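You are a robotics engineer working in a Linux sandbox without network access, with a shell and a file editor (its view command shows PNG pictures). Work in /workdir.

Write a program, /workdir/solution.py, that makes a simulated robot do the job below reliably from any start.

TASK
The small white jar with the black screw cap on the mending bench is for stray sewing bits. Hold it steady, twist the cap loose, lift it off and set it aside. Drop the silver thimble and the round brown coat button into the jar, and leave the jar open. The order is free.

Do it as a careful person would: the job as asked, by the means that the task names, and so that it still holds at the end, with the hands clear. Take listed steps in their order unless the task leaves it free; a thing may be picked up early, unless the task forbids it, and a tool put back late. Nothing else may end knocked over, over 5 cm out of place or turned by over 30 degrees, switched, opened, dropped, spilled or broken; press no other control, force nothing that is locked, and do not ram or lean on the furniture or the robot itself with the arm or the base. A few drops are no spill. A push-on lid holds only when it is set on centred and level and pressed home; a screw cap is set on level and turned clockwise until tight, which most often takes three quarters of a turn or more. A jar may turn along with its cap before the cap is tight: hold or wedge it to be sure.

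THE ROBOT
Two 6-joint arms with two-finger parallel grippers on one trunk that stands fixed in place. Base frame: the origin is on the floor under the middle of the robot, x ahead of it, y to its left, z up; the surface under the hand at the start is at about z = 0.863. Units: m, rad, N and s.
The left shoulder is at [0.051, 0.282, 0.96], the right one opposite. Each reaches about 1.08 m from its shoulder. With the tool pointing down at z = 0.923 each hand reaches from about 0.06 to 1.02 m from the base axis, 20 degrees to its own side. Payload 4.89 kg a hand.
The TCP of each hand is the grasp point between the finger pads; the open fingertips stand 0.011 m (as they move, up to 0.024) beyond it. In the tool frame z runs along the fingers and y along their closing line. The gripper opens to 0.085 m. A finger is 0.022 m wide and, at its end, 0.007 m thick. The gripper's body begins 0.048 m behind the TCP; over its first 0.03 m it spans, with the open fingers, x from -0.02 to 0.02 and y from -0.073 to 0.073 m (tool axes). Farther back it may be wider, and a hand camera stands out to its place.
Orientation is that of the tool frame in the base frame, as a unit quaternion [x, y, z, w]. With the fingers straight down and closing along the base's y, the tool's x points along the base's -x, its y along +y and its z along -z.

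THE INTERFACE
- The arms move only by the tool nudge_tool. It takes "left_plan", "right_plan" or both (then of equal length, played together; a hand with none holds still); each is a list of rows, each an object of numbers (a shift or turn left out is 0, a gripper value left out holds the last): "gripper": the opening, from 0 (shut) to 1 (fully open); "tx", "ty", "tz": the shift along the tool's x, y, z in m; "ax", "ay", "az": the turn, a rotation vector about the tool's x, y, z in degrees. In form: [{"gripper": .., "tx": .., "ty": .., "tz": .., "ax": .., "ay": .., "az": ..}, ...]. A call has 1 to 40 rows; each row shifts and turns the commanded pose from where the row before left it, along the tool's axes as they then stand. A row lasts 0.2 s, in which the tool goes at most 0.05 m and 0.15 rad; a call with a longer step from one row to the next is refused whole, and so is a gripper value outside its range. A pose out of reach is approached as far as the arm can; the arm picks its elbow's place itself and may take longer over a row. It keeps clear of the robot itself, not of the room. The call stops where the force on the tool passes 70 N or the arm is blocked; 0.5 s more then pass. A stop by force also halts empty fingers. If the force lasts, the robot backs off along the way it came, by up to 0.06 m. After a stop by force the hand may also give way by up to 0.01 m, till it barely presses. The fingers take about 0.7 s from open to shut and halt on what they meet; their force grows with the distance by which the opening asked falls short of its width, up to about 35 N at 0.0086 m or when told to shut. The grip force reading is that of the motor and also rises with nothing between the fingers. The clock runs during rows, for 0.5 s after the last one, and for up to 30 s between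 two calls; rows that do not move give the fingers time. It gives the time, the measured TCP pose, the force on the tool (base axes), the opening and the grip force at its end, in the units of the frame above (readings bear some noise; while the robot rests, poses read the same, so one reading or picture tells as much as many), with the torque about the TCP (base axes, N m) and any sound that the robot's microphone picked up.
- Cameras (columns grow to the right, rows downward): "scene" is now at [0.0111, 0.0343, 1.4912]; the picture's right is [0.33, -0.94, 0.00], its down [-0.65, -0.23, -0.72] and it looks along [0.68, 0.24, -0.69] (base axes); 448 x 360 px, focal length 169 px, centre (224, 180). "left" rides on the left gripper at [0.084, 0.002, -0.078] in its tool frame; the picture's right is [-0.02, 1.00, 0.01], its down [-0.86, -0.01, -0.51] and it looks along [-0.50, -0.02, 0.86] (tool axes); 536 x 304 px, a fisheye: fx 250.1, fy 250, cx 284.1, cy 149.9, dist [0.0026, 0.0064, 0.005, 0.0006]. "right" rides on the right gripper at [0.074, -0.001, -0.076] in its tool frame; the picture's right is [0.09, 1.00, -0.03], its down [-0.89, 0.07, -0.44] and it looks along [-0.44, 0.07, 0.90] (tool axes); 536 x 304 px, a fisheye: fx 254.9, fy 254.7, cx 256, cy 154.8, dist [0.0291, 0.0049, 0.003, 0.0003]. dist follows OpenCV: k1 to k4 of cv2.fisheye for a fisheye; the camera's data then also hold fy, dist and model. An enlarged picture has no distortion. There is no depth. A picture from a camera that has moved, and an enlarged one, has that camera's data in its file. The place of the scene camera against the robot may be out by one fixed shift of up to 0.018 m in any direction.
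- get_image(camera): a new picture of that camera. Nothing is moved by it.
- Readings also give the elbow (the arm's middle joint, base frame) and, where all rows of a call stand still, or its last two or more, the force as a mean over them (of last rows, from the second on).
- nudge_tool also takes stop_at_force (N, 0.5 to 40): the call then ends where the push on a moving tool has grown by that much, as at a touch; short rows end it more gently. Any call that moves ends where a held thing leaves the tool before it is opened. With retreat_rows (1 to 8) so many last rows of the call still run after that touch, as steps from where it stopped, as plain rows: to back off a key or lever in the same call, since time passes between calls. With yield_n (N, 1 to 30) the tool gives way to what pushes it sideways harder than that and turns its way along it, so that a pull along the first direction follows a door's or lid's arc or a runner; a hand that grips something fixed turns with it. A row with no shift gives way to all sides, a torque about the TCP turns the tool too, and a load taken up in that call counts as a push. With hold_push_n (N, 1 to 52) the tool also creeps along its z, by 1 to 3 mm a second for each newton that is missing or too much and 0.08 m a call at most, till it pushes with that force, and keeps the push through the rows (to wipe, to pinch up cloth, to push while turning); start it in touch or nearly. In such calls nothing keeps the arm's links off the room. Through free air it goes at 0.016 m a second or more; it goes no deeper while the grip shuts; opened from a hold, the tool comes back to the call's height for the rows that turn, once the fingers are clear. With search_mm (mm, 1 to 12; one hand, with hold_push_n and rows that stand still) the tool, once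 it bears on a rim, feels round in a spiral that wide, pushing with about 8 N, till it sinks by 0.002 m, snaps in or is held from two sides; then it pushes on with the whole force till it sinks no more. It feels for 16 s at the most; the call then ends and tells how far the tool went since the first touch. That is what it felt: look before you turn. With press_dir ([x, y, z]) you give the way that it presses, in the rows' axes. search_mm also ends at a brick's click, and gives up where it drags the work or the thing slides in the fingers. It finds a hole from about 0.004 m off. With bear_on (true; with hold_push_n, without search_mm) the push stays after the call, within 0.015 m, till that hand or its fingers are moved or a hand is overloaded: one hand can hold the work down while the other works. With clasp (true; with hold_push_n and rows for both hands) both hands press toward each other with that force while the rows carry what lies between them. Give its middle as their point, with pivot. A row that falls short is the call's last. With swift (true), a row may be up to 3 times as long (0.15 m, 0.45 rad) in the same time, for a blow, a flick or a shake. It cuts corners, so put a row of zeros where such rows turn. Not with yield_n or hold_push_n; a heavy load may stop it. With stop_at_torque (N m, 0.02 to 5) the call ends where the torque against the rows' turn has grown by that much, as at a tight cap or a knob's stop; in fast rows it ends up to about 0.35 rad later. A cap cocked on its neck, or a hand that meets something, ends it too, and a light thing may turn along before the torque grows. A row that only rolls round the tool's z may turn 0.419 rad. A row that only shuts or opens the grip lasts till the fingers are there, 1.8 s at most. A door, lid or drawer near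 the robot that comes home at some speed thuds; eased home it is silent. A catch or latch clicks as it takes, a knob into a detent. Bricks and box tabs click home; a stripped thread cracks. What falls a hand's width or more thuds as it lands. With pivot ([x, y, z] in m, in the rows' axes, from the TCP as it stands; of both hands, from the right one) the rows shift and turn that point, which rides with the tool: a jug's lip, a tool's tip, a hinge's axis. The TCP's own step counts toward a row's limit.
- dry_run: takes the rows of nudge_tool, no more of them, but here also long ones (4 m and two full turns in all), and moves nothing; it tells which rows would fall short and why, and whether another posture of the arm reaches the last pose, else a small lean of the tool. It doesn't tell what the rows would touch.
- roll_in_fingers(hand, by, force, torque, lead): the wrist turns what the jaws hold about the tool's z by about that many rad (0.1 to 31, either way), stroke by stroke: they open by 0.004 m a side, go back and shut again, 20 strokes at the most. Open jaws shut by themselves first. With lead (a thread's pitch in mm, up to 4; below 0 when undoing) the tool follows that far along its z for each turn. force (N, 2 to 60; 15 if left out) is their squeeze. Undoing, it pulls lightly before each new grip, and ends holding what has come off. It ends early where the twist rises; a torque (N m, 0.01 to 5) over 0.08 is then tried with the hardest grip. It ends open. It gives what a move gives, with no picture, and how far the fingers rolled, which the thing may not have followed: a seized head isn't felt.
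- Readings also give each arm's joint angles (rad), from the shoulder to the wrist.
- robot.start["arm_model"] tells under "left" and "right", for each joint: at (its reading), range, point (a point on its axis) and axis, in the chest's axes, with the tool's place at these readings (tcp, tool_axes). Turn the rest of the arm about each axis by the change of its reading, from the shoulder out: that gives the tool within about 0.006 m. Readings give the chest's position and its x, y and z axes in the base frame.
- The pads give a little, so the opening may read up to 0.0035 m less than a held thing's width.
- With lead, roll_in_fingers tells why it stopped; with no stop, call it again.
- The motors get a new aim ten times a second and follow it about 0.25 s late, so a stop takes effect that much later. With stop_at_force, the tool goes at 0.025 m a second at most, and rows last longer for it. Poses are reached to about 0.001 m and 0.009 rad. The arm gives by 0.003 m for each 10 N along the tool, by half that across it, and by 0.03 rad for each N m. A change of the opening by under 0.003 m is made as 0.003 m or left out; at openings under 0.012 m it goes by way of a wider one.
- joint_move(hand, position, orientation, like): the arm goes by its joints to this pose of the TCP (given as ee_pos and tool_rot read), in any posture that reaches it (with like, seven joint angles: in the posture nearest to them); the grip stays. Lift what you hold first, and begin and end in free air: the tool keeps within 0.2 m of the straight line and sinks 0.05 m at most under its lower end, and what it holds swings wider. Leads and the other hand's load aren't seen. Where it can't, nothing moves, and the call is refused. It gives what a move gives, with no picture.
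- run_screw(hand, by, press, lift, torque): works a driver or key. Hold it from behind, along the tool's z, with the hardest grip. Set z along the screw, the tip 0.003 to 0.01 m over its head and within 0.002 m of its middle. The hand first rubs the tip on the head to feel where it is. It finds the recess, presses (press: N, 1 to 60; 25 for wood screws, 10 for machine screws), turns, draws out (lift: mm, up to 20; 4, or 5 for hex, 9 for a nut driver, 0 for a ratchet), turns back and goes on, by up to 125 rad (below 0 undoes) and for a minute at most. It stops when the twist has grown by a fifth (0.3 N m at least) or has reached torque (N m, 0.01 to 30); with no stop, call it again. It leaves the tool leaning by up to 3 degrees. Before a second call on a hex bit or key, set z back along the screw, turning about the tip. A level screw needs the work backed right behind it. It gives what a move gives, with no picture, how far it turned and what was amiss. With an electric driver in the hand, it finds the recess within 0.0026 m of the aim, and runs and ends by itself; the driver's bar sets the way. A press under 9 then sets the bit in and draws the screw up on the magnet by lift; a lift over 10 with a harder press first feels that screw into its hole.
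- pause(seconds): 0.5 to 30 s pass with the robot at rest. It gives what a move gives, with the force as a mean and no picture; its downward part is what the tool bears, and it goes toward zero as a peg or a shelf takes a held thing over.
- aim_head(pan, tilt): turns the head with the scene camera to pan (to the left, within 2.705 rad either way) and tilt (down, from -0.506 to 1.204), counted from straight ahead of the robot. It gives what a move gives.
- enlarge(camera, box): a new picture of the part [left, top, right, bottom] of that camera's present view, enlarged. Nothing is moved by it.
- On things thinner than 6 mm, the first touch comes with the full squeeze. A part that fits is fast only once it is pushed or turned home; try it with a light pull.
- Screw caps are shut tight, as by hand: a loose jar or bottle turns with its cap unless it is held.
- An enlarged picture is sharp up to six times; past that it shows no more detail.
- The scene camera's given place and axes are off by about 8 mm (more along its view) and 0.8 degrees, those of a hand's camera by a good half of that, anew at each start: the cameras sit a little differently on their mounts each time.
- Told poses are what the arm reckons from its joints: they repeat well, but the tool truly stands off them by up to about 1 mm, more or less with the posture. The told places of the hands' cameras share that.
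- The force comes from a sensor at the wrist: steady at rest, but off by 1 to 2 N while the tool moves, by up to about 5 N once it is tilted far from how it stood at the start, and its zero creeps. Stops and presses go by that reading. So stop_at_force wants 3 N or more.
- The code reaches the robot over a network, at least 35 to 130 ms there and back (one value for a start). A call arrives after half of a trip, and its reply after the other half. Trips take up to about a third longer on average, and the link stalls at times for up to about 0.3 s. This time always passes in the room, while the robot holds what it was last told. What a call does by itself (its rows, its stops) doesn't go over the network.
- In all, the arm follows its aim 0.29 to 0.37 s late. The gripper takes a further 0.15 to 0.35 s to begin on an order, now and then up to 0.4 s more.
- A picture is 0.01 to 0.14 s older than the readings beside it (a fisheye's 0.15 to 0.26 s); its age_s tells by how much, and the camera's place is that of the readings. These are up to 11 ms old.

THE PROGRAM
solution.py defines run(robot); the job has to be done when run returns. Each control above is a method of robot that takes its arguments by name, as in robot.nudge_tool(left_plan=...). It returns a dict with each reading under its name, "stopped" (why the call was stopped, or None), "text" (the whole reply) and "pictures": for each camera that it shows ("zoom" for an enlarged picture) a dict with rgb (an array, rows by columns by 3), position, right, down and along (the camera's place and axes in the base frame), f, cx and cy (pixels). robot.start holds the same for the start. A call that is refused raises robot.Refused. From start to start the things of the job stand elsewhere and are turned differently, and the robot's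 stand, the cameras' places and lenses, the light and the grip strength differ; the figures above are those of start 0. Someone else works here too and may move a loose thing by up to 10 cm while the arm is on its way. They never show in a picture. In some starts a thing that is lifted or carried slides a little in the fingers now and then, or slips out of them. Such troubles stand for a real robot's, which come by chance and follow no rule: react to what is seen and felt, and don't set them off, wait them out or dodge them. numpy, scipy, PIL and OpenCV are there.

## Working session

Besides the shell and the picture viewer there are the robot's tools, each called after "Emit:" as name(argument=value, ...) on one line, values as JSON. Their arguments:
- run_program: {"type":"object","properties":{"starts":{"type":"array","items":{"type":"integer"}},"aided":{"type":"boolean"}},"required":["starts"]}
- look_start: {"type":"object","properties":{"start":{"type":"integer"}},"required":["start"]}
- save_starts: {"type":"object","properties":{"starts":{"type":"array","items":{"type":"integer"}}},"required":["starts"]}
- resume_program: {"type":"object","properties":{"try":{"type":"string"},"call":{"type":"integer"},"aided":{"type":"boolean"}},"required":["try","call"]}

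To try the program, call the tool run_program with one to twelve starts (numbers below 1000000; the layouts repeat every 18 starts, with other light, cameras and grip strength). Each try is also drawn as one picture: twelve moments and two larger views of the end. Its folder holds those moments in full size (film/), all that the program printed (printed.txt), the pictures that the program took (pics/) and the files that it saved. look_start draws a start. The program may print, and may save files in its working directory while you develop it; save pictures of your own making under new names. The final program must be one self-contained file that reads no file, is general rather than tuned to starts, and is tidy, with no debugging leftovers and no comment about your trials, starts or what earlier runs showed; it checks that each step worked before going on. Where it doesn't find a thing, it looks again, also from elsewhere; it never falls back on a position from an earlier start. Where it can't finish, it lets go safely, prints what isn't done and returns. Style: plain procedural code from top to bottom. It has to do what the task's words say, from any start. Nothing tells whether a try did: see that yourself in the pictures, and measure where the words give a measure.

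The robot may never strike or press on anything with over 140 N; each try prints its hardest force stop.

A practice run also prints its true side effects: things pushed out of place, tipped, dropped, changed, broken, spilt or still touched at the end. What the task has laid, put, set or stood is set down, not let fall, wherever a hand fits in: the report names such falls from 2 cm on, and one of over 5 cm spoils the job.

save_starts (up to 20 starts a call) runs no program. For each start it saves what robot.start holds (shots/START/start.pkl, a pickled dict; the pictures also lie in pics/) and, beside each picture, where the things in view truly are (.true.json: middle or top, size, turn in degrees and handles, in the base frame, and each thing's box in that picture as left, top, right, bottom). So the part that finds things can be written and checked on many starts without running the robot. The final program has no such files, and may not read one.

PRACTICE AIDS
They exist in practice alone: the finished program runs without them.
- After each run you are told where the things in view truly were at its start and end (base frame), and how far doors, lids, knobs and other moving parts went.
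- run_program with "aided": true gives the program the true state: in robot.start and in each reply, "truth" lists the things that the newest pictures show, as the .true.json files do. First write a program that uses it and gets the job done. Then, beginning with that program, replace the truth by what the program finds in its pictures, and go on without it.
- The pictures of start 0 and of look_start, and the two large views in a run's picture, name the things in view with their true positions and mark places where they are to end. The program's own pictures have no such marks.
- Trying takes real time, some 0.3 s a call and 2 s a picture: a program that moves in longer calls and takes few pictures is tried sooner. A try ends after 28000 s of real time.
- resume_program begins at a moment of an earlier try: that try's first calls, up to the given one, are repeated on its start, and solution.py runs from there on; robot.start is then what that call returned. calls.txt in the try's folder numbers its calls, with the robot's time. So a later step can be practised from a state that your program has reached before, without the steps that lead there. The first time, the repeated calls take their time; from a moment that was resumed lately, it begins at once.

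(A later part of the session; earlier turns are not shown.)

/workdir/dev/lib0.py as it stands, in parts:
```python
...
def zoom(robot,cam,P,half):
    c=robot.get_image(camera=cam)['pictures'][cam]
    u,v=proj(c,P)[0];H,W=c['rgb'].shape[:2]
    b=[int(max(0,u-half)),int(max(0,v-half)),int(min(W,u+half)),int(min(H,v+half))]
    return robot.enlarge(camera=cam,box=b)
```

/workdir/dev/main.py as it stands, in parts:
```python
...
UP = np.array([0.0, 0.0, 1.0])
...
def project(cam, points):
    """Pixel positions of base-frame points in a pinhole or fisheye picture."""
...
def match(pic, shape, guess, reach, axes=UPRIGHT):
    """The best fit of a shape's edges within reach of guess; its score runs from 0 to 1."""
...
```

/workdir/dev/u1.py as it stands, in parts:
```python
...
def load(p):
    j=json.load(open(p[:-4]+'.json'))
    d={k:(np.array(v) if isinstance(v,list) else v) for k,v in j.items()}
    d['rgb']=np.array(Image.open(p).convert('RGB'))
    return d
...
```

Emit:
run_program(starts=[112,120,121,122,123,124,125,130,148,166])

```text
start 112: the program ran to its end; ended at 246 s after 193 calls; force stops 0; side effects: none; picture: runs/021_start112/film.png
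truly, at the start (base frame, m): odds jar middle [0.233, 0.037, 0.89], turned 165.0 degrees; thimble middle [0.344, -0.121, 0.863], turned -120.0 degrees; coat button middle [0.304, 0.064, 0.855], turned -53.0 degrees; bobbin winder middle [0.728, -0.068, 1.13], slid to 0.0 (shut 0.0, open 0.014); sewing machine handwheel middle [0.756, -0.147, 1.063], turned to 0.0 degrees (shut 0.0, open 360.0); sewing machine run switch middle [0.692, -0.08, 0.978], turned to -10.0 degrees (shut -10.0, open 10.0); thread tension dial middle [0.703, 0.135, 1.088], turned to 90.0 degrees (shut 0.0, open 180.0); thread spool middle [0.528, -0.147, 0.878], turned 135.0 degrees; empty bobbin middle [0.554, -0.22, 0.859], turned -152.0 degrees; bobbins drawer middle [0.872, -0.368, 1.221], slid to -0.0 (shut 0.0, open 0.11); thread spool middle [0.779, 0.011, 1.148], turned 179.0 degrees; label text dial middle [0.769, -0.329, 0.924], turned to 0.0 degrees (shut 0.0, open 180.0); sewing machine power switch middle [0.667, -0.102, 0.891], turned to -10.0 degrees (shut -10.0, open 10.0); empty bobbin middle [0.601, -0.142, 0.859], turned -130.0 degrees; tapes drawer middle [0.872, -0.368, 1.306], slid to 0.0 (shut 0.0, open 0.11); sewing tape measure middle [0.475, -0.349, 0.861], turned 95.0 degrees
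truly, at the end (base frame, m): odds jar middle [0.247, -0.011, 0.89], turned 167.0 degrees; thimble middle [0.26, -0.02, 0.867], turned 6.0 degrees; coat button middle [0.257, 0.001, 0.859], turned -60.0 degrees; sewing tape measure middle [0.475, -0.349, 0.861], turned 95.0 degrees; iron-on patch middle [0.489, 0.401, 0.854], turned 142.0 degrees; lint roller middle [0.535, -0.467, 0.879], turned -174.0 degrees; thread spool middle [0.454, -0.109, 0.878], turned 142.0 degrees; odds jar cap middle [0.265, -0.089, 0.861], turned 55.0 degrees; thread spool middle [0.528, -0.147, 0.878], turned 135.0 degrees; empty bobbin middle [0.554, -0.22, 0.859], turned -152.0 degrees; cocktail napkin middle [0.549, 0.172, 0.854], its own corners [[0.465, 0.27, 0.854], [0.45, 0.093, 0.854], [0.627, 0.078, 0.854], [0.642, 0.254, 0.854]], 100% lying open; iron-on patch middle [0.599, 0.368, 0.854], turned -156.0 degrees; heat press clamp lever middle [0.714, 0.408, 1.066], turned to 100.0 degrees (shut 0.0, open 100.0); size tab middle [0.339, 0.015, 0.854], turned -138.0 degrees; coat button middle [0.392, 0.017, 0.855], turned 179.0 degrees; empty bobbin middle [0.601, -0.142, 0.859], turned -130.0 degrees
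truly, parts that move: bobbin winder slides from 0 (shut) to 14 (open) mm: 0 at the start, 0 to 0 on the way, 0 at the end; sewing machine handwheel turns from 0 (shut) to 360 (open) degrees: 0 at the start, 0 to 0 on the way, 0 at the end; sewing machine run switch turns from -10 (shut) to 10 (open) degrees: -10 at the start, -10 to -10 on the way, -10 at the end; thread tension dial turns from 0 (shut) to 180 (open) degrees: 90 at the start, 90 to 90 on the way, 90 at the end; bobbins drawer slides from 0 (shut) to 110 (open) mm: -0 at the start, -0 to -0 on the way, -0 at the end; label text dial turns from 0 (shut) to 180 (open) degrees: 0 at the start, 0 to 0 on the way, 0 at the end; sewing machine power switch turns from -10 (shut) to 10 (open) degrees: -10 at the start, -10 to -10 on the way, -10 at the end; tapes drawer slides from 0 (shut) to 110 (open) mm: 0 at the start, 0 to 0 on the way, 0 at the end
Done: the thimble and the button are in the open jar.

start 120: the program ran to its end; ended at 223 s after 156 calls; force stops 0; side effects: none; picture: runs/021_start120/film.png
truly, at the start (base frame, m): odds jar middle [0.289, -0.006, 0.906], turned 171.0 degrees; thimble middle [0.37, -0.106, 0.879], turned -18.0 degrees; coat button middle [0.475, 0.206, 0.871], turned -158.0 degrees; thread tension dial middle [0.771, 0.078, 1.104], turned to 90.0 degrees (shut 0.0, open 180.0); heat press clamp lever middle [0.808, 0.349, 1.082], turned to 100.0 degrees (shut 0.0, open 100.0); odds jar cap middle [0.289, -0.006, 0.938], turned 171.0 degrees; presser foot lever middle [0.839, 0.187, 1.032], slid to 0.0002 (shut 0.0, open 0.015); cocktail napkin middle [0.62, 0.129, 0.87], its own corners [[0.546, 0.234, 0.87], [0.515, 0.06, 0.87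], [0.69, 0.027, 0.87], [0.721, 0.202, 0.87]], 100% lying open; needle bar middle [0.816, 0.15, 0.998], slid to -0.0 (shut 0.0, open 0.014); iron-on patch middle [0.645, 0.355, 0.87], turned -139.0 degrees; shuttle cover middle [0.748, 0.158, 0.91], turned to -0.0 degrees (shut 0.0, open 80.0); iron-on patch middle [0.652, 0.427, 0.87], turned 149.0 degrees; thread spool middle [0.518, -0.148, 0.894], turned 140.0 degrees; heat press dial middle [0.72, 0.447, 0.9], turned to 0.0 degrees (shut 0.0, open 200.0); size tab middle [0.421, -0.013, 0.87], turned -137.0 degrees; coat button middle [0.457, -0.011, 0.871], turned 174.0 degrees
truly, at the end (base frame, m): odds jar middle [0.289, -0.006, 0.906], turned 171.0 degrees; thimble middle [0.282, -0.025, 0.881], turned 52.0 degrees; coat button middle [0.289, -0.007, 0.875], turned -157.0 degrees; odds jar cap middle [0.314, -0.176, 0.877], turned 67.0 degrees; thread spool middle [0.493, -0.258, 0.894], turned -139.0 degrees; sewing tape measure middle [0.509, -0.326, 0.877], turned -100.0 degrees; lint roller middle [0.568, -0.431, 0.895], turned -143.0 degrees; thread spool middle [0.518, -0.148, 0.894], turned 140.0 degrees; empty bobbin middle [0.56, -0.193, 0.875], turned 167.0 degrees; empty bobbin middle [0.604, -0.28, 0.875], turned 161.0 degrees; size tab middle [0.421, -0.013, 0.87], turned -137.0 degrees; iron-on patch middle [0.645, 0.355, 0.87], turned -139.0 degrees; coat button middle [0.457, -0.011, 0.871], turned 174.0 degrees; folded glasses middle [0.482, -0.639, 0.89], turned -89.0 degrees; iron-on patch middle [0.652, 0.427, 0.87], turned 149.0 degrees
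truly, parts that move: thread tension dial turns from 0 (shut) to 180 (open) degrees: 90 at the start, 90 to 90 on the way, 90 at the end; heat press clamp lever turns from 0 (shut) to 100 (open) degrees: 100 at the start, 100 to 100 on the way, 100 at the end; presser foot lever slides from 0 (shut) to 15 (open) mm: 0.2 at the start, 0.2 to 0.2 on the way, 0.2 at the end; needle bar slides from 0 (shut) to 14 (open) mm: -0 at the start, -0 to -0 on the way, -0 at the end; shuttle cover turns from 0 (shut) to 80 (open) degrees: -0 at the start, -0 to -0 on the way, -0 at the end; heat press dial turns from 0 (shut) to 200 (open) degrees: 0 at the start, 0 to 0 on the way, 0 at the end; bobbin winder slides from 0 (shut) to 14 (open) mm: 0 at the start, 0 to 0 on the way, 0 at the end; sewing machine run switch turns from -10 (shut) to 10 (open) degrees: -10 at the start, -10 to -10 on the way, -10 at the end
Done: the thimble and the button are in the open jar.

start 121: the program ran to its end; ended at 228 s after 165 calls; force stops 0; side effects: none; picture: runs/021_start121/film.png
truly, at the start (base frame, m): odds jar middle [0.649, -0.082, 0.891], turned 174.0 degrees; thimble middle [0.535, -0.183, 0.864], turned -71.0 degrees; coat button middle [0.542, 0.19, 0.856], turned -90.0 degrees; thread spool middle [0.674, -0.255, 0.879], turned 135.0 degrees; odds jar cap middle [0.649, -0.082, 0.923], turned 174.0 degrees; thread spool middle [0.682, -0.324, 0.879], turned -137.0 degrees
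truly, at the end (base frame, m): odds jar middle [0.648, -0.082, 0.891], turned 174.0 degrees; thimble middle [0.659, -0.068, 0.871], turned -53.0 degrees; coat button middle [0.649, -0.078, 0.86], turned -114.0 degrees; thread spool middle [0.682, -0.324, 0.879], turned -137.0 degrees; thread spool middle [0.674, -0.255, 0.879], turned 135.0 degrees; lint roller middle [0.747, -0.495, 0.88], turned 168.0 degrees; iron-on patch middle [0.717, 0.349, 0.855], turned -131.0 degrees; sewing tape measure middle [0.772, -0.374, 0.862], turned -82.0 degrees; iron-on patch middle [0.783, 0.375, 0.855], turned -143.0 degrees; empty bobbin middle [0.814, -0.319, 0.86], turned -141.0 degrees; heat press clamp lever middle [0.958, 0.33, 1.067], turned to 100.0 degrees (shut 0.0, open 100.0); odds jar cap middle [0.741, -0.177, 0.862], turned 63.0 degrees; empty bobbin middle [0.83, -0.27, 0.86], turned 135.0 degrees; heat press dial middle [0.863, 0.422, 0.885], turned to 0.0 degrees (shut 0.0, open 200.0); denim offcut middle [0.782, 0.496, 0.856], its own corners [[0.714, 0.57, 0.856], [0.71, 0.433, 0.857], [0.847, 0.425, 0.855], [0.851, 0.562, 0.857]], 100% lying open; cocktail napkin middle [0.789, 0.096, 0.855], its own corners [[0.706, 0.195, 0.855], [0.689, 0.019, 0.855], [0.865, 0.001, 0.856], [0.883, 0.177, 0.856]], 100% lying open
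truly, parts that move: heat press clamp lever turns from 0 (shut) to 100 (open) degrees: 100 at the start, 100 to 100 on the way, 100 at the end; heat press dial turns from 0 (shut) to 200 (open) degrees: 0 at the start, 0 to 0 on the way, 0 at the end; thread tension dial turns from 0 (shut) to 180 (open) degrees: 90 at the start, 90 to 90 on the way, 90 at the end; shuttle cover turns from 0 (shut) to 80 (open) degrees: -0 at the start, -0 to -0 on the way, -0 at the end; presser foot lever slides from 0 (shut) to 15 (open) mm: 0.2 at the start, 0.2 to 0.2 on the way, 0.2 at the end; stitch count dial turns from 0 (shut) to 90 (open) degrees: 0 at the start, 0 to 0 on the way, 0 at the end; sewing machine run switch turns from -10 (shut) to 10 (open) degrees: -10 at the start, -10 to -10 on the way, -10 at the end; sewing machine power switch turns from -10 (shut) to 10 (open) degrees: -10 at the start, -10 to -10 on the way, -10 at the end
Done: the thimble and the button are in the open jar.

start 122: the program ran to its end; ended at 228 s after 174 calls; force stops 0; side effects: none; picture: runs/021_start122/film.png
truly, at the start (base frame, m): odds jar middle [0.639, 0.021, 0.89], turned -160.0 degrees; thimble middle [0.688, -0.341, 0.863], turned 154.0 degrees; coat button middle [0.576, 0.358, 0.855], turned 24.0 degrees; odds jar cap middle [0.639, 0.021, 0.922], turned -160.0 degrees; size tab middle [0.715, -0.046, 0.854], turned -50.0 degrees; thread spool middle [0.837, -0.179, 0.878], turned 162.0 degrees; coat button middle [0.797, 0.02, 0.855], turned -175.0 degrees; thread spool middle [0.884, -0.195, 0.878], turned 157.0 degrees
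truly, at the end (base frame, m): odds jar middle [0.638, 0.021, 0.89], turned -160.0 degrees; thimble middle [0.636, 0.023, 0.87], turned 155.0 degrees; coat button middle [0.642, 0.016, 0.859], turned 48.0 degrees; odds jar cap middle [0.649, -0.108, 0.861], turned 90.0 degrees; thread spool middle [0.837, -0.179, 0.878], turned 162.0 degrees; iron-on patch middle [0.821, 0.443, 0.854], turned 171.0 degrees; thread spool middle [0.884, -0.195, 0.878], turned 157.0 degrees; size tab middle [0.715, -0.046, 0.854], turned -50.0 degrees; iron-on patch middle [0.88, 0.459, 0.854], turned 149.0 degrees; cocktail napkin middle [0.897, 0.188, 0.854], its own corners [[0.803, 0.276, 0.854], [0.808, 0.099, 0.854], [0.985, 0.102, 0.854], [0.981, 0.279, 0.854]], 100% lying open; sewing tape measure middle [0.942, -0.235, 0.861], turned 93.0 degrees; heat press clamp lever middle [1.036, 0.441, 1.066], turned to 100.0 degrees (shut 0.0, open 100.0); denim offcut middle [0.841, 0.584, 0.855], its own corners [[0.763, 0.649, 0.854], [0.777, 0.512, 0.855], [0.914, 0.521, 0.854], [0.9, 0.657, 0.856]], 100% lying open; coat button middle [0.797, 0.02, 0.855], turned -175.0 degrees; heat press dial middle [0.93, 0.52, 0.884], turned to 0.0 degrees (shut 0.0, open 200.0); lint roller middle [0.996, -0.455, 0.879], turned -168.0 degrees
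truly, parts that move: heat press clamp lever turns from 0 (shut) to 100 (open) degrees: 100 at the start, 100 to 100 on the way, 100 at the end; stitch count dial turns from 0 (shut) to 90 (open) degrees: 0 at the start, 0 to 0 on the way, 0 at the end; sewing machine run switch turns from -10 (shut) to 10 (open) degrees: -10 at the start, -10 to -10 on the way, -10 at the end; sewing machine power switch turns from -10 (shut) to 10 (open) degrees: -10 at the start, -10 to -10 on the way, -10 at the end; shuttle cover turns from 0 (shut) to 80 (open) degrees: -0 at the start, -0 to -0 on the way, -0 at the end; heat press dial turns from 0 (shut) to 200 (open) degrees: 0 at the start, 0 to 0 on the way, 0 at the end; sewing machine handwheel turns from 0 (shut) to 360 (open) degrees: 0 at the start, 0 to 0 on the way, 0 at the end
Done: the thimble and the button are in the open jar.

start 123: the program ran to its end; ended at 226 s after 185 calls; force stops 0; side effects: none; picture: runs/021_start123/film.png
truly, at the start (base frame, m): odds jar middle [0.239, -0.029, 0.888], turned 178.0 degrees; thimble middle [0.309, -0.261, 0.862], turned 56.0 degrees; coat button middle [0.284, 0.086, 0.853], turned -1.0 degrees; thread tension dial middle [0.702, 0.11, 1.087], turned to 90.0 degrees (shut 0.0, open 180.0); sewing machine handwheel middle [0.755, -0.172, 1.062], turned to 0.0 degrees (shut 0.0, open 360.0); needle bar middle [0.74, 0.186, 0.98], slid to -0.0 (shut 0.0, open 0.014); presser foot lever middle [0.759, 0.225, 1.015], slid to 0.0002 (shut 0.0, open 0.015); label text dial middle [0.768, -0.354, 0.922], turned to 0.0 degrees (shut 0.0, open 180.0); label print button middle [0.752, -0.424, 0.915], slid to -0.0 (shut 0.0, open 0.003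); sewing tape measure middle [0.571, -0.348, 0.86], turned -118.0 degrees; bobbin winder middle [0.727, -0.094, 1.129], slid to 0.0 (shut 0.0, open 0.014); shuttle cover middle [0.671, 0.187, 0.892], turned to -0.0 degrees (shut 0.0, open 80.0); heat press clamp lever middle [0.713, 0.383, 1.065], turned to 100.0 degrees (shut 0.0, open 100.0); thread spool middle [0.777, -0.014, 1.147], turned 179.0 degrees; cocktail napkin middle [0.547, 0.146, 0.852], its own corners [[0.463, 0.244, 0.852], [0.449, 0.068, 0.852], [0.626, 0.052, 0.852], [0.64, 0.229, 0.853]], 100% lying open; sewing machine run switch middle [0.691, -0.105, 0.976], turned to -10.0 degrees (shut -10.0, open 10.0)
truly, at the end (base frame, m): odds jar middle [0.239, -0.029, 0.888], turned 178.0 degrees; thimble middle [0.239, -0.033, 0.869], turned 68.0 degrees; coat button middle [0.237, -0.029, 0.857], turned 5.0 degrees; thread spool middle [0.452, -0.229, 0.877], turned -174.0 degrees; odds jar cap middle [0.309, -0.138, 0.859], turned 63.0 degrees; lint roller middle [0.53, -0.479, 0.877], turned -160.0 degrees; thread spool middle [0.461, -0.136, 0.877], turned 137.0 degrees; iron-on patch middle [0.537, 0.353, 0.853], turned -116.0 degrees; sewing tape measure middle [0.571, -0.348, 0.86], turned -118.0 degrees; empty bobbin middle [0.588, -0.231, 0.857], turned 151.0 degrees; cocktail napkin middle [0.547, 0.146, 0.852], its own corners [[0.463, 0.244, 0.852], [0.449, 0.068, 0.852], [0.626, 0.052, 0.852], [0.64, 0.229, 0.853]], 100% lying open; heat press clamp lever middle [0.713, 0.383, 1.065], turned to 100.0 degrees (shut 0.0, open 100.0); iron-on patch middle [0.615, 0.352, 0.853], turned -177.0 degrees; heat press dial middle [0.616, 0.473, 0.883], turned to 0.0 degrees (shut 0.0, open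 200.0); denim offcut middle [0.533, 0.546, 0.853], its own corners [[0.463, 0.619, 0.853], [0.462, 0.481, 0.854], [0.6, 0.476, 0.853], [0.601, 0.613, 0.854]], 100% lying open; size tab middle [0.329, -0.012, 0.852], turned -74.0 degrees
truly, parts that move: thread tension dial turns from 0 (shut) to 180 (open) degrees: 90 at the start, 90 to 90 on the way, 90 at the end; sewing machine handwheel turns from 0 (shut) to 360 (open) degrees: 0 at the start, 0 to 0 on the way, 0 at the end; needle bar slides from 0 (shut) to 14 (open) mm: -0 at the start, -0 to -0 on the way, -0 at the end; presser foot lever slides from 0 (shut) to 15 (open) mm: 0.2 at the start, 0.2 to 0.2 on the way, 0.2 at the end; label text dial turns from 0 (shut) to 180 (open) degrees: 0 at the start, 0 to 0 on the way, 0 at the end; label print button slides from 0 (shut) to 3 (open) mm: -0 at the start, -0 to -0 on the way, -0 at the end; bobbin winder slides from 0 (shut) to 14 (open) mm: 0 at the start, 0 to 0 on the way, 0 at the end; shuttle cover turns from 0 (shut) to 80 (open) degrees: -0 at the start, -0 to -0 on the way, -0 at the end
Done: the thimble and the button are in the open jar.

start 124: the program ran to its end; ended at 242 s after 234 calls; force stops 0; side effects: none; picture: runs/021_start124/film.png
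truly, at the start (base frame, m): odds jar middle [0.443, -0.064, 0.89], turned -175.0 degrees; thimble middle [0.659, -0.233, 0.864], turned 64.0 degrees; coat button middle [0.462, 0.027, 0.855], turned 151.0 degrees; thread tension dial middle [0.767, 0.088, 1.089], turned to 90.0 degrees (shut 0.0, open 180.0); cocktail napkin middle [0.615, 0.134, 0.855], its own corners [[0.537, 0.236, 0.855], [0.513, 0.061, 0.855], [0.688, 0.035, 0.855], [0.713, 0.21, 0.855]], 100% lying open; thread spool middle [0.485, -0.156, 0.879], turned 165.0 degrees; thread spool middle [0.596, -0.213, 0.879], turned 133.0 degrees; needle bar middle [0.81, 0.162, 0.982], slid to -0.0 (shut 0.0, open 0.014); heat press clamp lever middle [0.794, 0.36, 1.067], turned to 100.0 degrees (shut 0.0, open 100.0); presser foot lever middle [0.831, 0.2, 1.017], slid to 0.0002 (shut 0.0, open 0.015); empty bobbin middle [0.581, -0.267, 0.86], turned -170.0 degrees; sewing tape measure middle [0.534, -0.419, 0.862], turned -123.0 degrees; shuttle cover middle [0.741, 0.167, 0.894], turned to -0.0 degrees (shut 0.0, open 80.0); odds jar cap middle [0.443, -0.064, 0.923], turned -175.0 degrees; bobbin winder middle [0.78, -0.116, 1.131], slid to 0.0 (shut 0.0, open 0.014); sewing machine handwheel middle [0.804, -0.197, 1.064], turned to 0.0 degrees (shut 0.0, open 360.0)
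truly, at the end (base frame, m): odds jar middle [0.527, -0.093, 0.89], turned -169.0 degrees; thimble middle [0.529, -0.079, 0.868], turned -74.0 degrees; coat button middle [0.527, -0.094, 0.859], turned 103.0 degrees; sewing tape measure middle [0.534, -0.419, 0.862], turned -123.0 degrees; heat press clamp lever middle [0.794, 0.36, 1.067], turned to 100.0 degrees (shut 0.0, open 100.0); iron-on patch middle [0.558, 0.386, 0.855], turned 157.0 degrees; lint roller middle [0.59, -0.521, 0.88], turned -136.0 degrees; empty bobbin middle [0.581, -0.267, 0.86], turned -170.0 degrees; iron-on patch middle [0.669, 0.326, 0.855], turned 144.0 degrees; thread spool middle [0.596, -0.213, 0.879], turned 133.0 degrees; heat press dial middle [0.703, 0.456, 0.885], turned to 0.0 degrees (shut 0.0, open 200.0); thread tension dial middle [0.767, 0.088, 1.089], turned to 90.0 degrees (shut 0.0, open 180.0); label print button middle [0.785, -0.448, 0.917], slid to -0.0 (shut 0.0, open 0.003); sewing machine handwheel middle [0.804, -0.197, 1.064], turned to 0.0 degrees (shut 0.0, open 360.0); presser foot lever middle [0.831, 0.2, 1.017], slid to 0.0002 (shut 0.0, open 0.015); label text dial middle [0.805, -0.379, 0.924], turned to 0.0 degrees (shut 0.0, open 180.0)
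truly, parts that move: thread tension dial turns from 0 (shut) to 180 (open) degrees: 90 at the start, 90 to 90 on the way, 90 at the end; needle bar slides from 0 (shut) to 14 (open) mm: -0 at the start, -0 to -0 on the way, -0 at the end; heat press clamp lever turns from 0 (shut) to 100 (open) degrees: 100 at the start, 100 to 100 on the way, 100 at the end; presser foot lever slides from 0 (shut) to 15 (open) mm: 0.2 at the start, 0.2 to 0.2 on the way, 0.2 at the end; shuttle cover turns from 0 (shut) to 80 (open) degrees: -0 at the start, -0 to -0 on the way, -0 at the end; bobbin winder slides from 0 (shut) to 14 (open) mm: 0 at the start, 0 to 0 on the way, 0 at the end; sewing machine handwheel turns from 0 (shut) to 360 (open) degrees: 0 at the start, 0 to 0 on the way, 0 at the end; sewing machine run switch turns from -10 (shut) to 10 (open) degrees: -10 at the start, -10 to -10 on the way, -10 at the end
Done: the thimble and the button are in the open jar.

start 125: the program ran to its end; ended at 225 s after 156 calls; force stops 0; side effects: none; picture: runs/021_start125/film.png
truly, at the start (base frame, m): odds jar middle [0.294, -0.033, 0.901], turned 173.0 degrees; thimble middle [0.323, -0.154, 0.874], turned -125.0 degrees; coat button middle [0.338, 0.167, 0.866], turned 10.0 degrees; bobbin winder middle [0.751, -0.182, 1.141], slid to 0.0 (shut 0.0, open 0.014); thread tension dial middle [0.746, 0.023, 1.099], turned to 90.0 degrees (shut 0.0, open 180.0); sewing machine handwheel middle [0.771, -0.263, 1.074], turned to 0.0 degrees (shut 0.0, open 360.0); odds jar cap middle [0.294, -0.033, 0.933], turned 173.0 degrees; sewing machine run switch middle [0.714, -0.19, 0.989], turned to -10.0 degrees (shut -10.0, open 10.0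); cocktail napkin middle [0.596, 0.074, 0.865], its own corners [[0.522, 0.18, 0.865], [0.49, 0.005, 0.865], [0.665, -0.027, 0.865], [0.696, 0.147, 0.865]], 100% lying open; thread spool middle [0.533, -0.331, 0.889], turned -138.0 degrees; thread spool middle [0.499, -0.194, 0.889], turned -158.0 degrees; thread spool middle [0.809, -0.108, 1.159], turned 174.0 degrees; coat button middle [0.449, -0.068, 0.866], turned 174.0 degrees; empty bobbin middle [0.583, -0.29, 0.87], turned 158.0 degrees; empty bobbin middle [0.575, -0.215, 0.87], turned -150.0 degrees; heat press clamp lever middle [0.783, 0.294, 1.077], turned to 100.0 degrees (shut 0.0, open 100.0)
truly, at the end (base frame, m): odds jar middle [0.294, -0.033, 0.901], turned 173.0 degrees; thimble middle [0.311, -0.039, 0.876], turned -107.0 degrees; coat button middle [0.289, -0.039, 0.87], turned -4.0 degrees; thread spool middle [0.533, -0.331, 0.889], turned -138.0 degrees; odds jar cap middle [0.413, -0.151, 0.872], turned 63.0 degrees; thread spool middle [0.499, -0.194, 0.889], turned -158.0 degrees; iron-on patch middle [0.547, 0.317, 0.865], turned -120.0 degrees; size tab middle [0.347, -0.088, 0.865], turned -110.0 degrees; sewing tape measure middle [0.55, -0.453, 0.871], turned -79.0 degrees; empty bobbin middle [0.583, -0.29, 0.87], turned 158.0 degrees; empty bobbin middle [0.575, -0.215, 0.87], turned -150.0 degrees; coat button middle [0.449, -0.068, 0.866], turned 174.0 degrees; lint roller middle [0.57, -0.579, 0.89], turned 165.0 degrees; iron-on patch middle [0.652, 0.268, 0.865], turned 168.0 degrees; denim offcut middle [0.621, 0.474, 0.866], its own corners [[0.559, 0.553, 0.865], [0.544, 0.416, 0.866], [0.68, 0.397, 0.865], [0.694, 0.533, 0.867]], 100% lying open; sewing machine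 run switch middle [0.714, -0.19, 0.989], turned to -10.0 degrees (shut -10.0, open 10.0)
truly, parts that move: bobbin winder slides from 0 (shut) to 14 (open) mm: 0 at the start, 0 to 0 on the way, 0 at the end; thread tension dial turns from 0 (shut) to 180 (open) degrees: 90 at the start, 90 to 90 on the way, 90 at the end; sewing machine handwheel turns from 0 (shut) to 360 (open) degrees: 0 at the start, 0 to 0 on the way, 0 at the end; sewing machine run switch turns from -10 (shut) to 10 (open) degrees: -10 at the start, -10 to -10 on the way, -10 at the end; heat press clamp lever turns from 0 (shut) to 100 (open) degrees: 100 at the start, 100 to 100 on the way, 100 at the end; heat press dial turns from 0 (shut) to 200 (open) degrees: 0 at the start, 0 to 0 on the way, 0 at the end; stitch count dial turns from 0 (shut) to 90 (open) degrees: 0 at the start, 0 to 0 on the way, 0 at the end; sewing machine power switch turns from -10 (shut) to 10 (open) degrees: -10 at the start, -10 to -10 on the way, -10 at the end
Done: the thimble and the button are in the open jar.

start 130: the program ran to its end; ended at 250 s after 206 calls; force stops 0; side effects: none; picture: runs/021_start130/film.png
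truly, at the start (base frame, m): odds jar middle [0.233, 0.037, 0.89], turned 165.0 degrees; thimble middle [0.344, -0.121, 0.863], turned -120.0 degrees; coat button middle [0.304, 0.064, 0.855], turned -53.0 degrees; thread tension dial middle [0.703, 0.135, 1.088], turned to 90.0 degrees (shut 0.0, open 180.0); bobbin winder middle [0.728, -0.068, 1.13], slid to 0.0 (shut 0.0, open 0.014); heat press clamp lever middle [0.714, 0.408, 1.066], turned to 100.0 degrees (shut 0.0, open 100.0); presser foot lever middle [0.76, 0.251, 1.017], slid to 0.0002 (shut 0.0, open 0.015); sewing machine handwheel middle [0.756, -0.147, 1.063], turned to 0.0 degrees (shut 0.0, open 360.0); needle bar middle [0.741, 0.212, 0.982], slid to -0.0 (shut 0.0, open 0.014); sewing machine run switch middle [0.692, -0.08, 0.978], turned to -10.0 degrees (shut -10.0, open 10.0); thread spool middle [0.528, -0.147, 0.878], turned 135.0 degrees; shuttle cover middle [0.673, 0.213, 0.894], turned to -0.0 degrees (shut 0.0, open 80.0); thread spool middle [0.779, 0.011, 1.148], turned 179.0 degrees; thread spool middle [0.454, -0.109, 0.878], turned 142.0 degrees; sewing machine power switch middle [0.667, -0.102, 0.891], turned to -10.0 degrees (shut -10.0, open 10.0); empty bobbin middle [0.601, -0.142, 0.859], turned -130.0 degrees
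truly, at the end (base frame, m): odds jar middle [0.23, 0.037, 0.89], turned 164.0 degrees; thimble middle [0.234, 0.047, 0.867], turned -117.0 degrees; coat button middle [0.225, 0.024, 0.859], turned 50.0 degrees; sewing tape measure middle [0.475, -0.349, 0.861], turned 95.0 degrees; iron-on patch middle [0.489, 0.401, 0.854], turned 142.0 degrees; lint roller middle [0.535, -0.467, 0.879], turned -174.0 degrees; thread spool middle [0.454, -0.109, 0.878], turned 142.0 degrees; odds jar cap middle [0.264, -0.092, 0.861], turned 54.0 degrees; thread spool middle [0.528, -0.147, 0.878], turned 135.0 degrees; empty bobbin middle [0.554, -0.22, 0.859], turned -152.0 degrees; iron-on patch middle [0.599, 0.368, 0.854], turned -156.0 degrees; cocktail napkin middle [0.549, 0.172, 0.854], its own corners [[0.465, 0.27, 0.854], [0.45, 0.093, 0.854], [0.627, 0.078, 0.854], [0.642, 0.254, 0.854]], 100% lying open; heat press clamp lever middle [0.714, 0.408, 1.066], turned to 100.0 degrees (shut 0.0, open 100.0); heat press dial middle [0.617, 0.498, 0.884], turned to 0.0 degrees (shut 0.0, open 200.0); denim offcut middle [0.535, 0.572, 0.855], its own corners [[0.465, 0.645, 0.855], [0.464, 0.507, 0.856], [0.601, 0.501, 0.854], [0.602, 0.638, 0.856]], 100% lying open; size tab middle [0.339, 0.015, 0.854], turned -138.0 degrees
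truly, parts that move: thread tension dial turns from 0 (shut) to 180 (open) degrees: 90 at the start, 90 to 90 on the way, 90 at the end; bobbin winder slides from 0 (shut) to 14 (open) mm: 0 at the start, 0 to 0 on the way, 0 at the end; heat press clamp lever turns from 0 (shut) to 100 (open) degrees: 100 at the start, 100 to 100 on the way, 100 at the end; presser foot lever slides from 0 (shut) to 15 (open) mm: 0.2 at the start, 0.2 to 0.2 on the way, 0.2 at the end; sewing machine handwheel turns from 0 (shut) to 360 (open) degrees: 0 at the start, 0 to 0 on the way, 0 at the end; needle bar slides from 0 (shut) to 14 (open) mm: -0 at the start, -0 to -0 on the way, -0 at the end; sewing machine run switch turns from -10 (shut) to 10 (open) degrees: -10 at the start, -10 to -10 on the way, -10 at the end; shuttle cover turns from 0 (shut) to 80 (open) degrees: -0 at the start, -0 to -0 on the way, -0 at the end
Done: the thimble and the button are in the open jar.

start 148: the program ran to its end; ended at 238 s after 180 calls; force stops 0; side effects: none; picture: runs/021_start148/film.png
truly, at the start (base frame, m): odds jar middle [0.233, 0.037, 0.89], turned 165.0 degrees; thimble middle [0.344, -0.121, 0.863], turned -120.0 degrees; coat button middle [0.304, 0.064, 0.855], turned -53.0 degrees; thread tension dial middle [0.703, 0.135, 1.088], turned to 90.0 degrees (shut 0.0, open 180.0); sewing machine handwheel middle [0.756, -0.147, 1.063], turned to 0.0 degrees (shut 0.0, open 360.0); bobbin winder middle [0.728, -0.068, 1.13], slid to 0.0 (shut 0.0, open 0.014); heat press clamp lever middle [0.714, 0.408, 1.066], turned to 100.0 degrees (shut 0.0, open 100.0); presser foot lever middle [0.76, 0.251, 1.017], slid to 0.0002 (shut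 0.0, open 0.015); sewing machine run switch middle [0.692, -0.08, 0.978], turned to -10.0 degrees (shut -10.0, open 10.0); needle bar middle [0.741, 0.212, 0.982], slid to -0.0 (shut 0.0, open 0.014); empty bobbin middle [0.554, -0.22, 0.859], turned -152.0 degrees; thread spool middle [0.528, -0.147, 0.878], turned 135.0 degrees; shuttle cover middle [0.673, 0.213, 0.894], turned to -0.0 degrees (shut 0.0, open 80.0); cocktail napkin middle [0.549, 0.172, 0.854], its own corners [[0.465, 0.27, 0.854], [0.45, 0.093, 0.854], [0.627, 0.078, 0.854], [0.642, 0.254, 0.854]], 100% lying open; bobbins drawer middle [0.872, -0.368, 1.221], slid to -0.0 (shut 0.0, open 0.11); sewing tape measure middle [0.475, -0.349, 0.861], turned 95.0 degrees
truly, at the end (base frame, m): odds jar middle [0.231, 0.037, 0.89], turned 164.0 degrees; thimble middle [0.214, 0.045, 0.865], turned 127.0 degrees; coat button middle [0.236, 0.035, 0.859], turned -76.0 degrees; sewing tape measure middle [0.475, -0.349, 0.861], turned 95.0 degrees; iron-on patch middle [0.489, 0.401, 0.854], turned 142.0 degrees; lint roller middle [0.535, -0.467, 0.879], turned -174.0 degrees; thread spool middle [0.454, -0.109, 0.878], turned 142.0 degrees; odds jar cap middle [0.264, -0.089, 0.861], turned 54.0 degrees; thread spool middle [0.528, -0.147, 0.878], turned 135.0 degrees; empty bobbin middle [0.554, -0.22, 0.859], turned -152.0 degrees; iron-on patch middle [0.599, 0.368, 0.854], turned -156.0 degrees; cocktail napkin middle [0.549, 0.172, 0.854], its own corners [[0.465, 0.27, 0.854], [0.45, 0.093, 0.854], [0.627, 0.078, 0.854], [0.642, 0.254, 0.854]], 100% lying open; heat press clamp lever middle [0.714, 0.408, 1.066], turned to 100.0 degrees (shut 0.0, open 100.0); heat press dial middle [0.617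, 0.498, 0.884], turned to 0.0 degrees (shut 0.0, open 200.0); denim offcut middle [0.535, 0.572, 0.855], its own corners [[0.465, 0.645, 0.855], [0.464, 0.507, 0.856], [0.601, 0.501, 0.854], [0.602, 0.638, 0.856]], 100% lying open; size tab middle [0.339, 0.015, 0.854], turned -138.0 degrees
truly, parts that move: thread tension dial turns from 0 (shut) to 180 (open) degrees: 90 at the start, 90 to 90 on the way, 90 at the end; sewing machine handwheel turns from 0 (shut) to 360 (open) degrees: 0 at the start, 0 to 0 on the way, 0 at the end; bobbin winder slides from 0 (shut) to 14 (open) mm: 0 at the start, 0 to 0 on the way, 0 at the end; heat press clamp lever turns from 0 (shut) to 100 (open) degrees: 100 at the start, 100 to 100 on the way, 100 at the end; presser foot lever slides from 0 (shut) to 15 (open) mm: 0.2 at the start, 0.2 to 0.2 on the way, 0.2 at the end; sewing machine run switch turns from -10 (shut) to 10 (open) degrees: -10 at the start, -10 to -10 on the way, -10 at the end; needle bar slides from 0 (shut) to 14 (open) mm: -0 at the start, -0 to -0 on the way, -0 at the end; shuttle cover turns from 0 (shut) to 80 (open) degrees: -0 at the start, -0 to -0 on the way, -0 at the end
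Done: the thimble and the button are in the open jar.

start 166: the program ran to its end; ended at 238 s after 171 calls; force stops 0; side effects: none; picture: runs/021_start166/film.png
truly, at the start (base frame, m): odds jar middle [0.233, 0.037, 0.89], turned 165.0 degrees; thimble middle [0.344, -0.121, 0.863], turned -120.0 degrees; coat button middle [0.304, 0.064, 0.855], turned -53.0 degrees; bobbin winder middle [0.728, -0.068, 1.13], slid to 0.0 (shut 0.0, open 0.014); thread tension dial middle [0.703, 0.135, 1.088], turned to 90.0 degrees (shut 0.0, open 180.0); heat press clamp lever middle [0.714, 0.408, 1.066], turned to 100.0 degrees (shut 0.0, open 100.0); thread spool middle [0.454, -0.109, 0.878], turned 142.0 degrees; sewing machine run switch middle [0.692, -0.08, 0.978], turned to -10.0 degrees (shut -10.0, open 10.0); sewing machine handwheel middle [0.756, -0.147, 1.063], turned to 0.0 degrees (shut 0.0, open 360.0); thread spool middle [0.528, -0.147, 0.878], turned 135.0 degrees; presser foot lever middle [0.76, 0.251, 1.017], slid to 0.0002 (shut 0.0, open 0.015); thread spool middle [0.779, 0.011, 1.148], turned 179.0 degrees; needle bar middle [0.741, 0.212, 0.982], slid to -0.0 (shut 0.0, open 0.014); empty bobbin middle [0.554, -0.22, 0.859], turned -152.0 degrees; empty bobbin middle [0.601, -0.142, 0.859], turned -130.0 degrees; sewing machine power switch middle [0.667, -0.102, 0.891], turned to -10.0 degrees (shut -10.0, open 10.0)
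truly, at the end (base frame, m): odds jar middle [0.232, 0.037, 0.89], turned 165.0 degrees; thimble middle [0.247, 0.02, 0.865], turned 178.0 degrees; coat button middle [0.232, 0.048, 0.859], turned -60.0 degrees; sewing tape measure middle [0.475, -0.349, 0.861], turned 95.0 degrees; iron-on patch middle [0.489, 0.401, 0.854], turned 142.0 degrees; lint roller middle [0.535, -0.467, 0.879], turned -174.0 degrees; thread spool middle [0.454, -0.109, 0.878], turned 142.0 degrees; odds jar cap middle [0.261, -0.091, 0.861], turned 54.0 degrees; thread spool middle [0.528, -0.147, 0.878], turned 135.0 degrees; empty bobbin middle [0.554, -0.22, 0.859], turned -152.0 degrees; iron-on patch middle [0.599, 0.368, 0.854], turned -156.0 degrees; cocktail napkin middle [0.549, 0.172, 0.854], its own corners [[0.465, 0.27, 0.854], [0.45, 0.093, 0.854], [0.627, 0.078, 0.854], [0.642, 0.254, 0.854]], 100% lying open; heat press clamp lever middle [0.714, 0.408, 1.066], turned to 100.0 degrees (shut 0.0, open 100.0); heat press dial middle [0.617, 0.498, 0.884], turned to 0.0 degrees (shut 0.0, open 200.0); denim offcut middle [0.535, 0.572, 0.855], its own corners [[0.465, 0.645, 0.855], [0.464, 0.507, 0.856], [0.601, 0.501, 0.854], [0.602, 0.638, 0.856]], 100% lying open; size tab middle [0.339, 0.015, 0.854], turned -138.0 degrees
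truly, parts that move: bobbin winder slides from 0 (shut) to 14 (open) mm: 0 at the start, 0 to 0 on the way, 0 at the end; thread tension dial turns from 0 (shut) to 180 (open) degrees: 90 at the start, 90 to 90 on the way, 90 at the end; heat press clamp lever turns from 0 (shut) to 100 (open) degrees: 100 at the start, 100 to 100 on the way, 100 at the end; sewing machine run switch turns from -10 (shut) to 10 (open) degrees: -10 at the start, -10 to -10 on the way, -10 at the end; sewing machine handwheel turns from 0 (shut) to 360 (open) degrees: 0 at the start, 0 to 0 on the way, 0 at the end; presser foot lever slides from 0 (shut) to 15 (open) mm: 0.2 at the start, 0.2 to 0.2 on the way, 0.2 at the end; needle bar slides from 0 (shut) to 14 (open) mm: -0 at the start, -0 to -0 on the way, -0 at the end; sewing machine power switch turns from -10 (shut) to 10 (open) degrees: -10 at the start, -10 to -10 on the way, -10 at the end
Done: the thimble and the button are in the open jar.
```

View /workdir/runs/021_start124/film.png

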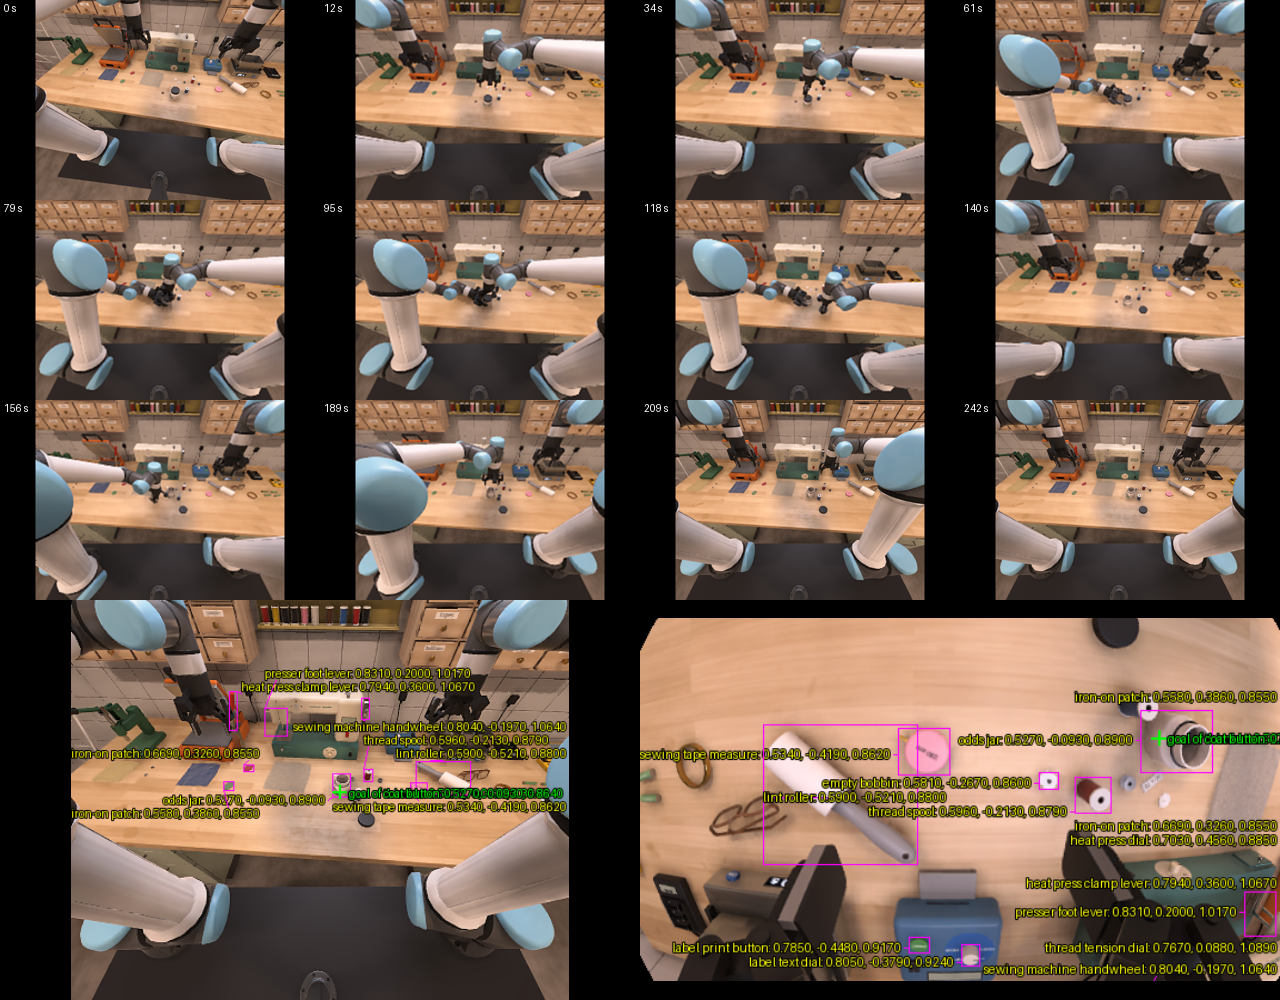

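```bash
cd /workdir; grep -v -E "^[0-9]+ [0-9.]+ s [a-z_]+$" runs/021_start124/calls.txt | cut -c1-200 | head -20; cat > dev/u6.py <<'EOF'
from u3 import *
def trace(run,a,b):
    last=None
    for p in sorted(glob.glob(f'/workdir/runs/{run}/pics/*zoom.png'))[:45]:
        pic=load(p); h,w=pic['rgb'].shape[:2]; o=[]
        for q in (a,b):
            uv=project(pic,q+UP*0.05)
            o.append(max(match(pic,s,q,0.012)['score'] for s in ('shut jar','open jar')) if 0<uv[0]<w and 0<uv[1]<h else 0)
        print(os.path.basename(p)[:3],pic['position'].round(2),np.round(o,2),end=' | ')
    print()
trace('021_start124',np.array([0.443,-0.064,0.854]),np.array([0.527,-0.093,0.854]))
trace('021_start112',np.array([0.233,0.037,0.854]),np.array([0.247,-0.011,0.854]))
EOF
cd dev; python u6.py
```

```text
007 [ 0.01 -0.    1.48] [0.53 0.17] | 008 [ 0.01 -0.    1.48] [0.54 0.17] | 013 [ 0.38 -0.05  1.11] [0.83 0.1 ] | 020 [ 0.36 -0.05  1.11] [0.82 0.09] | 023 [0.42 0.01 1.08] [0.8  0.17] | 025 [ 0.4  -0.05  1.08] [0.84 0.12] | 028 [ 0.41 -0.13  1.08] [0.86 0.1 ] | 032 [0.41 0.01 1.08] [0.75 0.12] | 034 [ 0.4  -0.06  1.08] [0.78 0.09] | 037 [ 0.41 -0.14  1.08] [0.82 0.1 ] | 039 [ 0.01 -0.    1.48] [0.5  0.15] | 043 [ 0.44 -0.07  1.12] [0.78 0.11] | 045 [0.48 0.02 1.07] [0.8 0. ] | 048 [0.48 0.03 1.  ] [0.74 0.14] | 050 [ 0.46 -0.01  0.99] [0.74 0.18] | 055 [ 0.36 -0.1   1.09] [0.67 0.11] | 056 [ 0.36 -0.1   1.09] [0.68 0.13] | 089 [ 0.36 -0.1   1.09] [0.8 0.1] | 099 [ 0.01 -0.    1.48] [0.51 0.19] | 100 [ 0.01 -0.    1.48] [0.51 0.19] | 101 [ 0.01 -0.    1.48] [0.49 0.17] | 102 [ 0.01 -0.    1.48] [0.5  0.16] | 103 [ 0.01 -0.    1.48] [0.5  0.18] | 104 [ 0.01 -0.    1.48] [0.5  0.16] | 105 [ 0.01 -0.    1.48] [0.5  0.17] | 106 [ 0.01 -0.    1.48] [0.48 0.16] | 110 [0.38 0.03 1.06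] [0 0] | 124 [ 0.38 -0.06  1.06] [0.09 0.44] | 127 [ 0.01 -0.    1.48] [0.09 0.45] | 128 [ 0.01 -0.    1.48] [0.09 0.31] | 129 [ 0.01 -0.    1.48] [0.07 0.46] | 134 [ 0.46 -0.09  1.06] [0.09 0.77] | 137 [ 0.45 -0.09  1.03] [0.08 0.55] | 144 [ 0.53 -0.09  1.08] [0.11 0.9 ] | 145 [ 0.53 -0.09  1.08] [0.   0.88] | 148 [ 0.01 -0.    1.48] [0.08 0.46] | 149 [ 0.01 -0.    1.48] [0.08 0.4 ] | 150 [ 0.01 -0.    1.48] [0.09 0.46] | 151 [ 0.01 -0.    1.48] [0.09 0.45] | 152 [ 0.01 -0.    1.48] [0.08 0.46] | 153 [ 0.01 -0.    1.48] [0.08 0.4 ] | 154 [ 0.01 -0.    1.48] [0.09 0.46] | 155 [ 0.01 -0.    1.48] [0.09 0.47] | 156 [ 0.01 -0.    1.48] [0.08 0.46] | 157 [ 0.01 -0.    1.48] [0.07 0.42] | 
007 [0.01 0.   1.48] [0 0] | 008 [0.01 0.   1.48] [0.75 0.08] | 013 [0.14 0.03 1.11] [0.84 0.07] | 020 [0.14 0.03 1.11] [0.81 0.05] | 023 [0.19 0.12 1.08] [0.77 0.19] | 025 [0.18 0.04 1.08] [0.84 0.07] | 028 [ 0.2  -0.04  1.08] [0.8  0.08] | 032 [0.21 0.11 1.08] [0.79 0.14] | 034 [0.2  0.04 1.08] [0.8  0.09] | 037 [ 0.2  -0.03  1.08] [0.83 0.1 ] | 039 [0.01 0.   1.48] [0.79 0.08] | 043 [0.23 0.03 1.11] [0.87 0.11] | 045 [0.25 0.13 1.07] [0.77 0.13] | 048 [0.25 0.13 0.99] [0.8  0.15] | 050 [0.24 0.1  0.98] [0.75 0.12] | 056 [ 0.15 -0.02  1.09] [0.7  0.12] | 057 [ 0.15 -0.02  1.09] [0.7  0.12] | 090 [ 0.15 -0.01  1.09] [0.82 0.1 ] | 099 [0.01 0.   1.48] [0.81 0.09] | 100 [0.01 0.   1.48] [0.82 0.1 ] | 101 [0.01 0.   1.48] [0.81 0.1 ] | 102 [0.01 0.   1.48] [0.81 0.09] | 103 [0.01 0.   1.48] [0.82 0.09] | 104 [0.01 0.   1.48] [0.82 0.09] | 105 [0.01 0.   1.48] [0.66 0.1 ] | 106 [0.01 0.   1.48] [0.71 0.09] | 107 [0.01 0.   1.48] [0.59 0.1 ] | 108 [0.01 0.   1.48] [0.  0.1] | 109 [0.01 0.   1.48] [0 0] | 110 [0.01 0.   1.48] [0 0] | 111 [0.01 0.   1.48] [0 0] | 112 [0.01 0.   1.48] [0 0] | 113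 [0.01 0.   1.48] [0 0] | 114 [0.01 0.   1.48] [0 0] | 115 [0.01 0.   1.48] [0 0] | 116 [0.01 0.   1.48] [0 0] | 117 [0.01 0.   1.48] [0 0] | 118 [0.01 0.   1.48] [0 0] | 119 [0.01 0.   1.48] [0 0] | 120 [0.01 0.   1.48] [0 0] | 121 [0.01 0.   1.48] [0 0] | 122 [0.01 0.   1.48] [0 0] | 123 [0.01 0.   1.48] [0 0] | 124 [0.01 0.   1.48] [0 0] | 125 [0.01 0.   1.48] [0 0] | 
```

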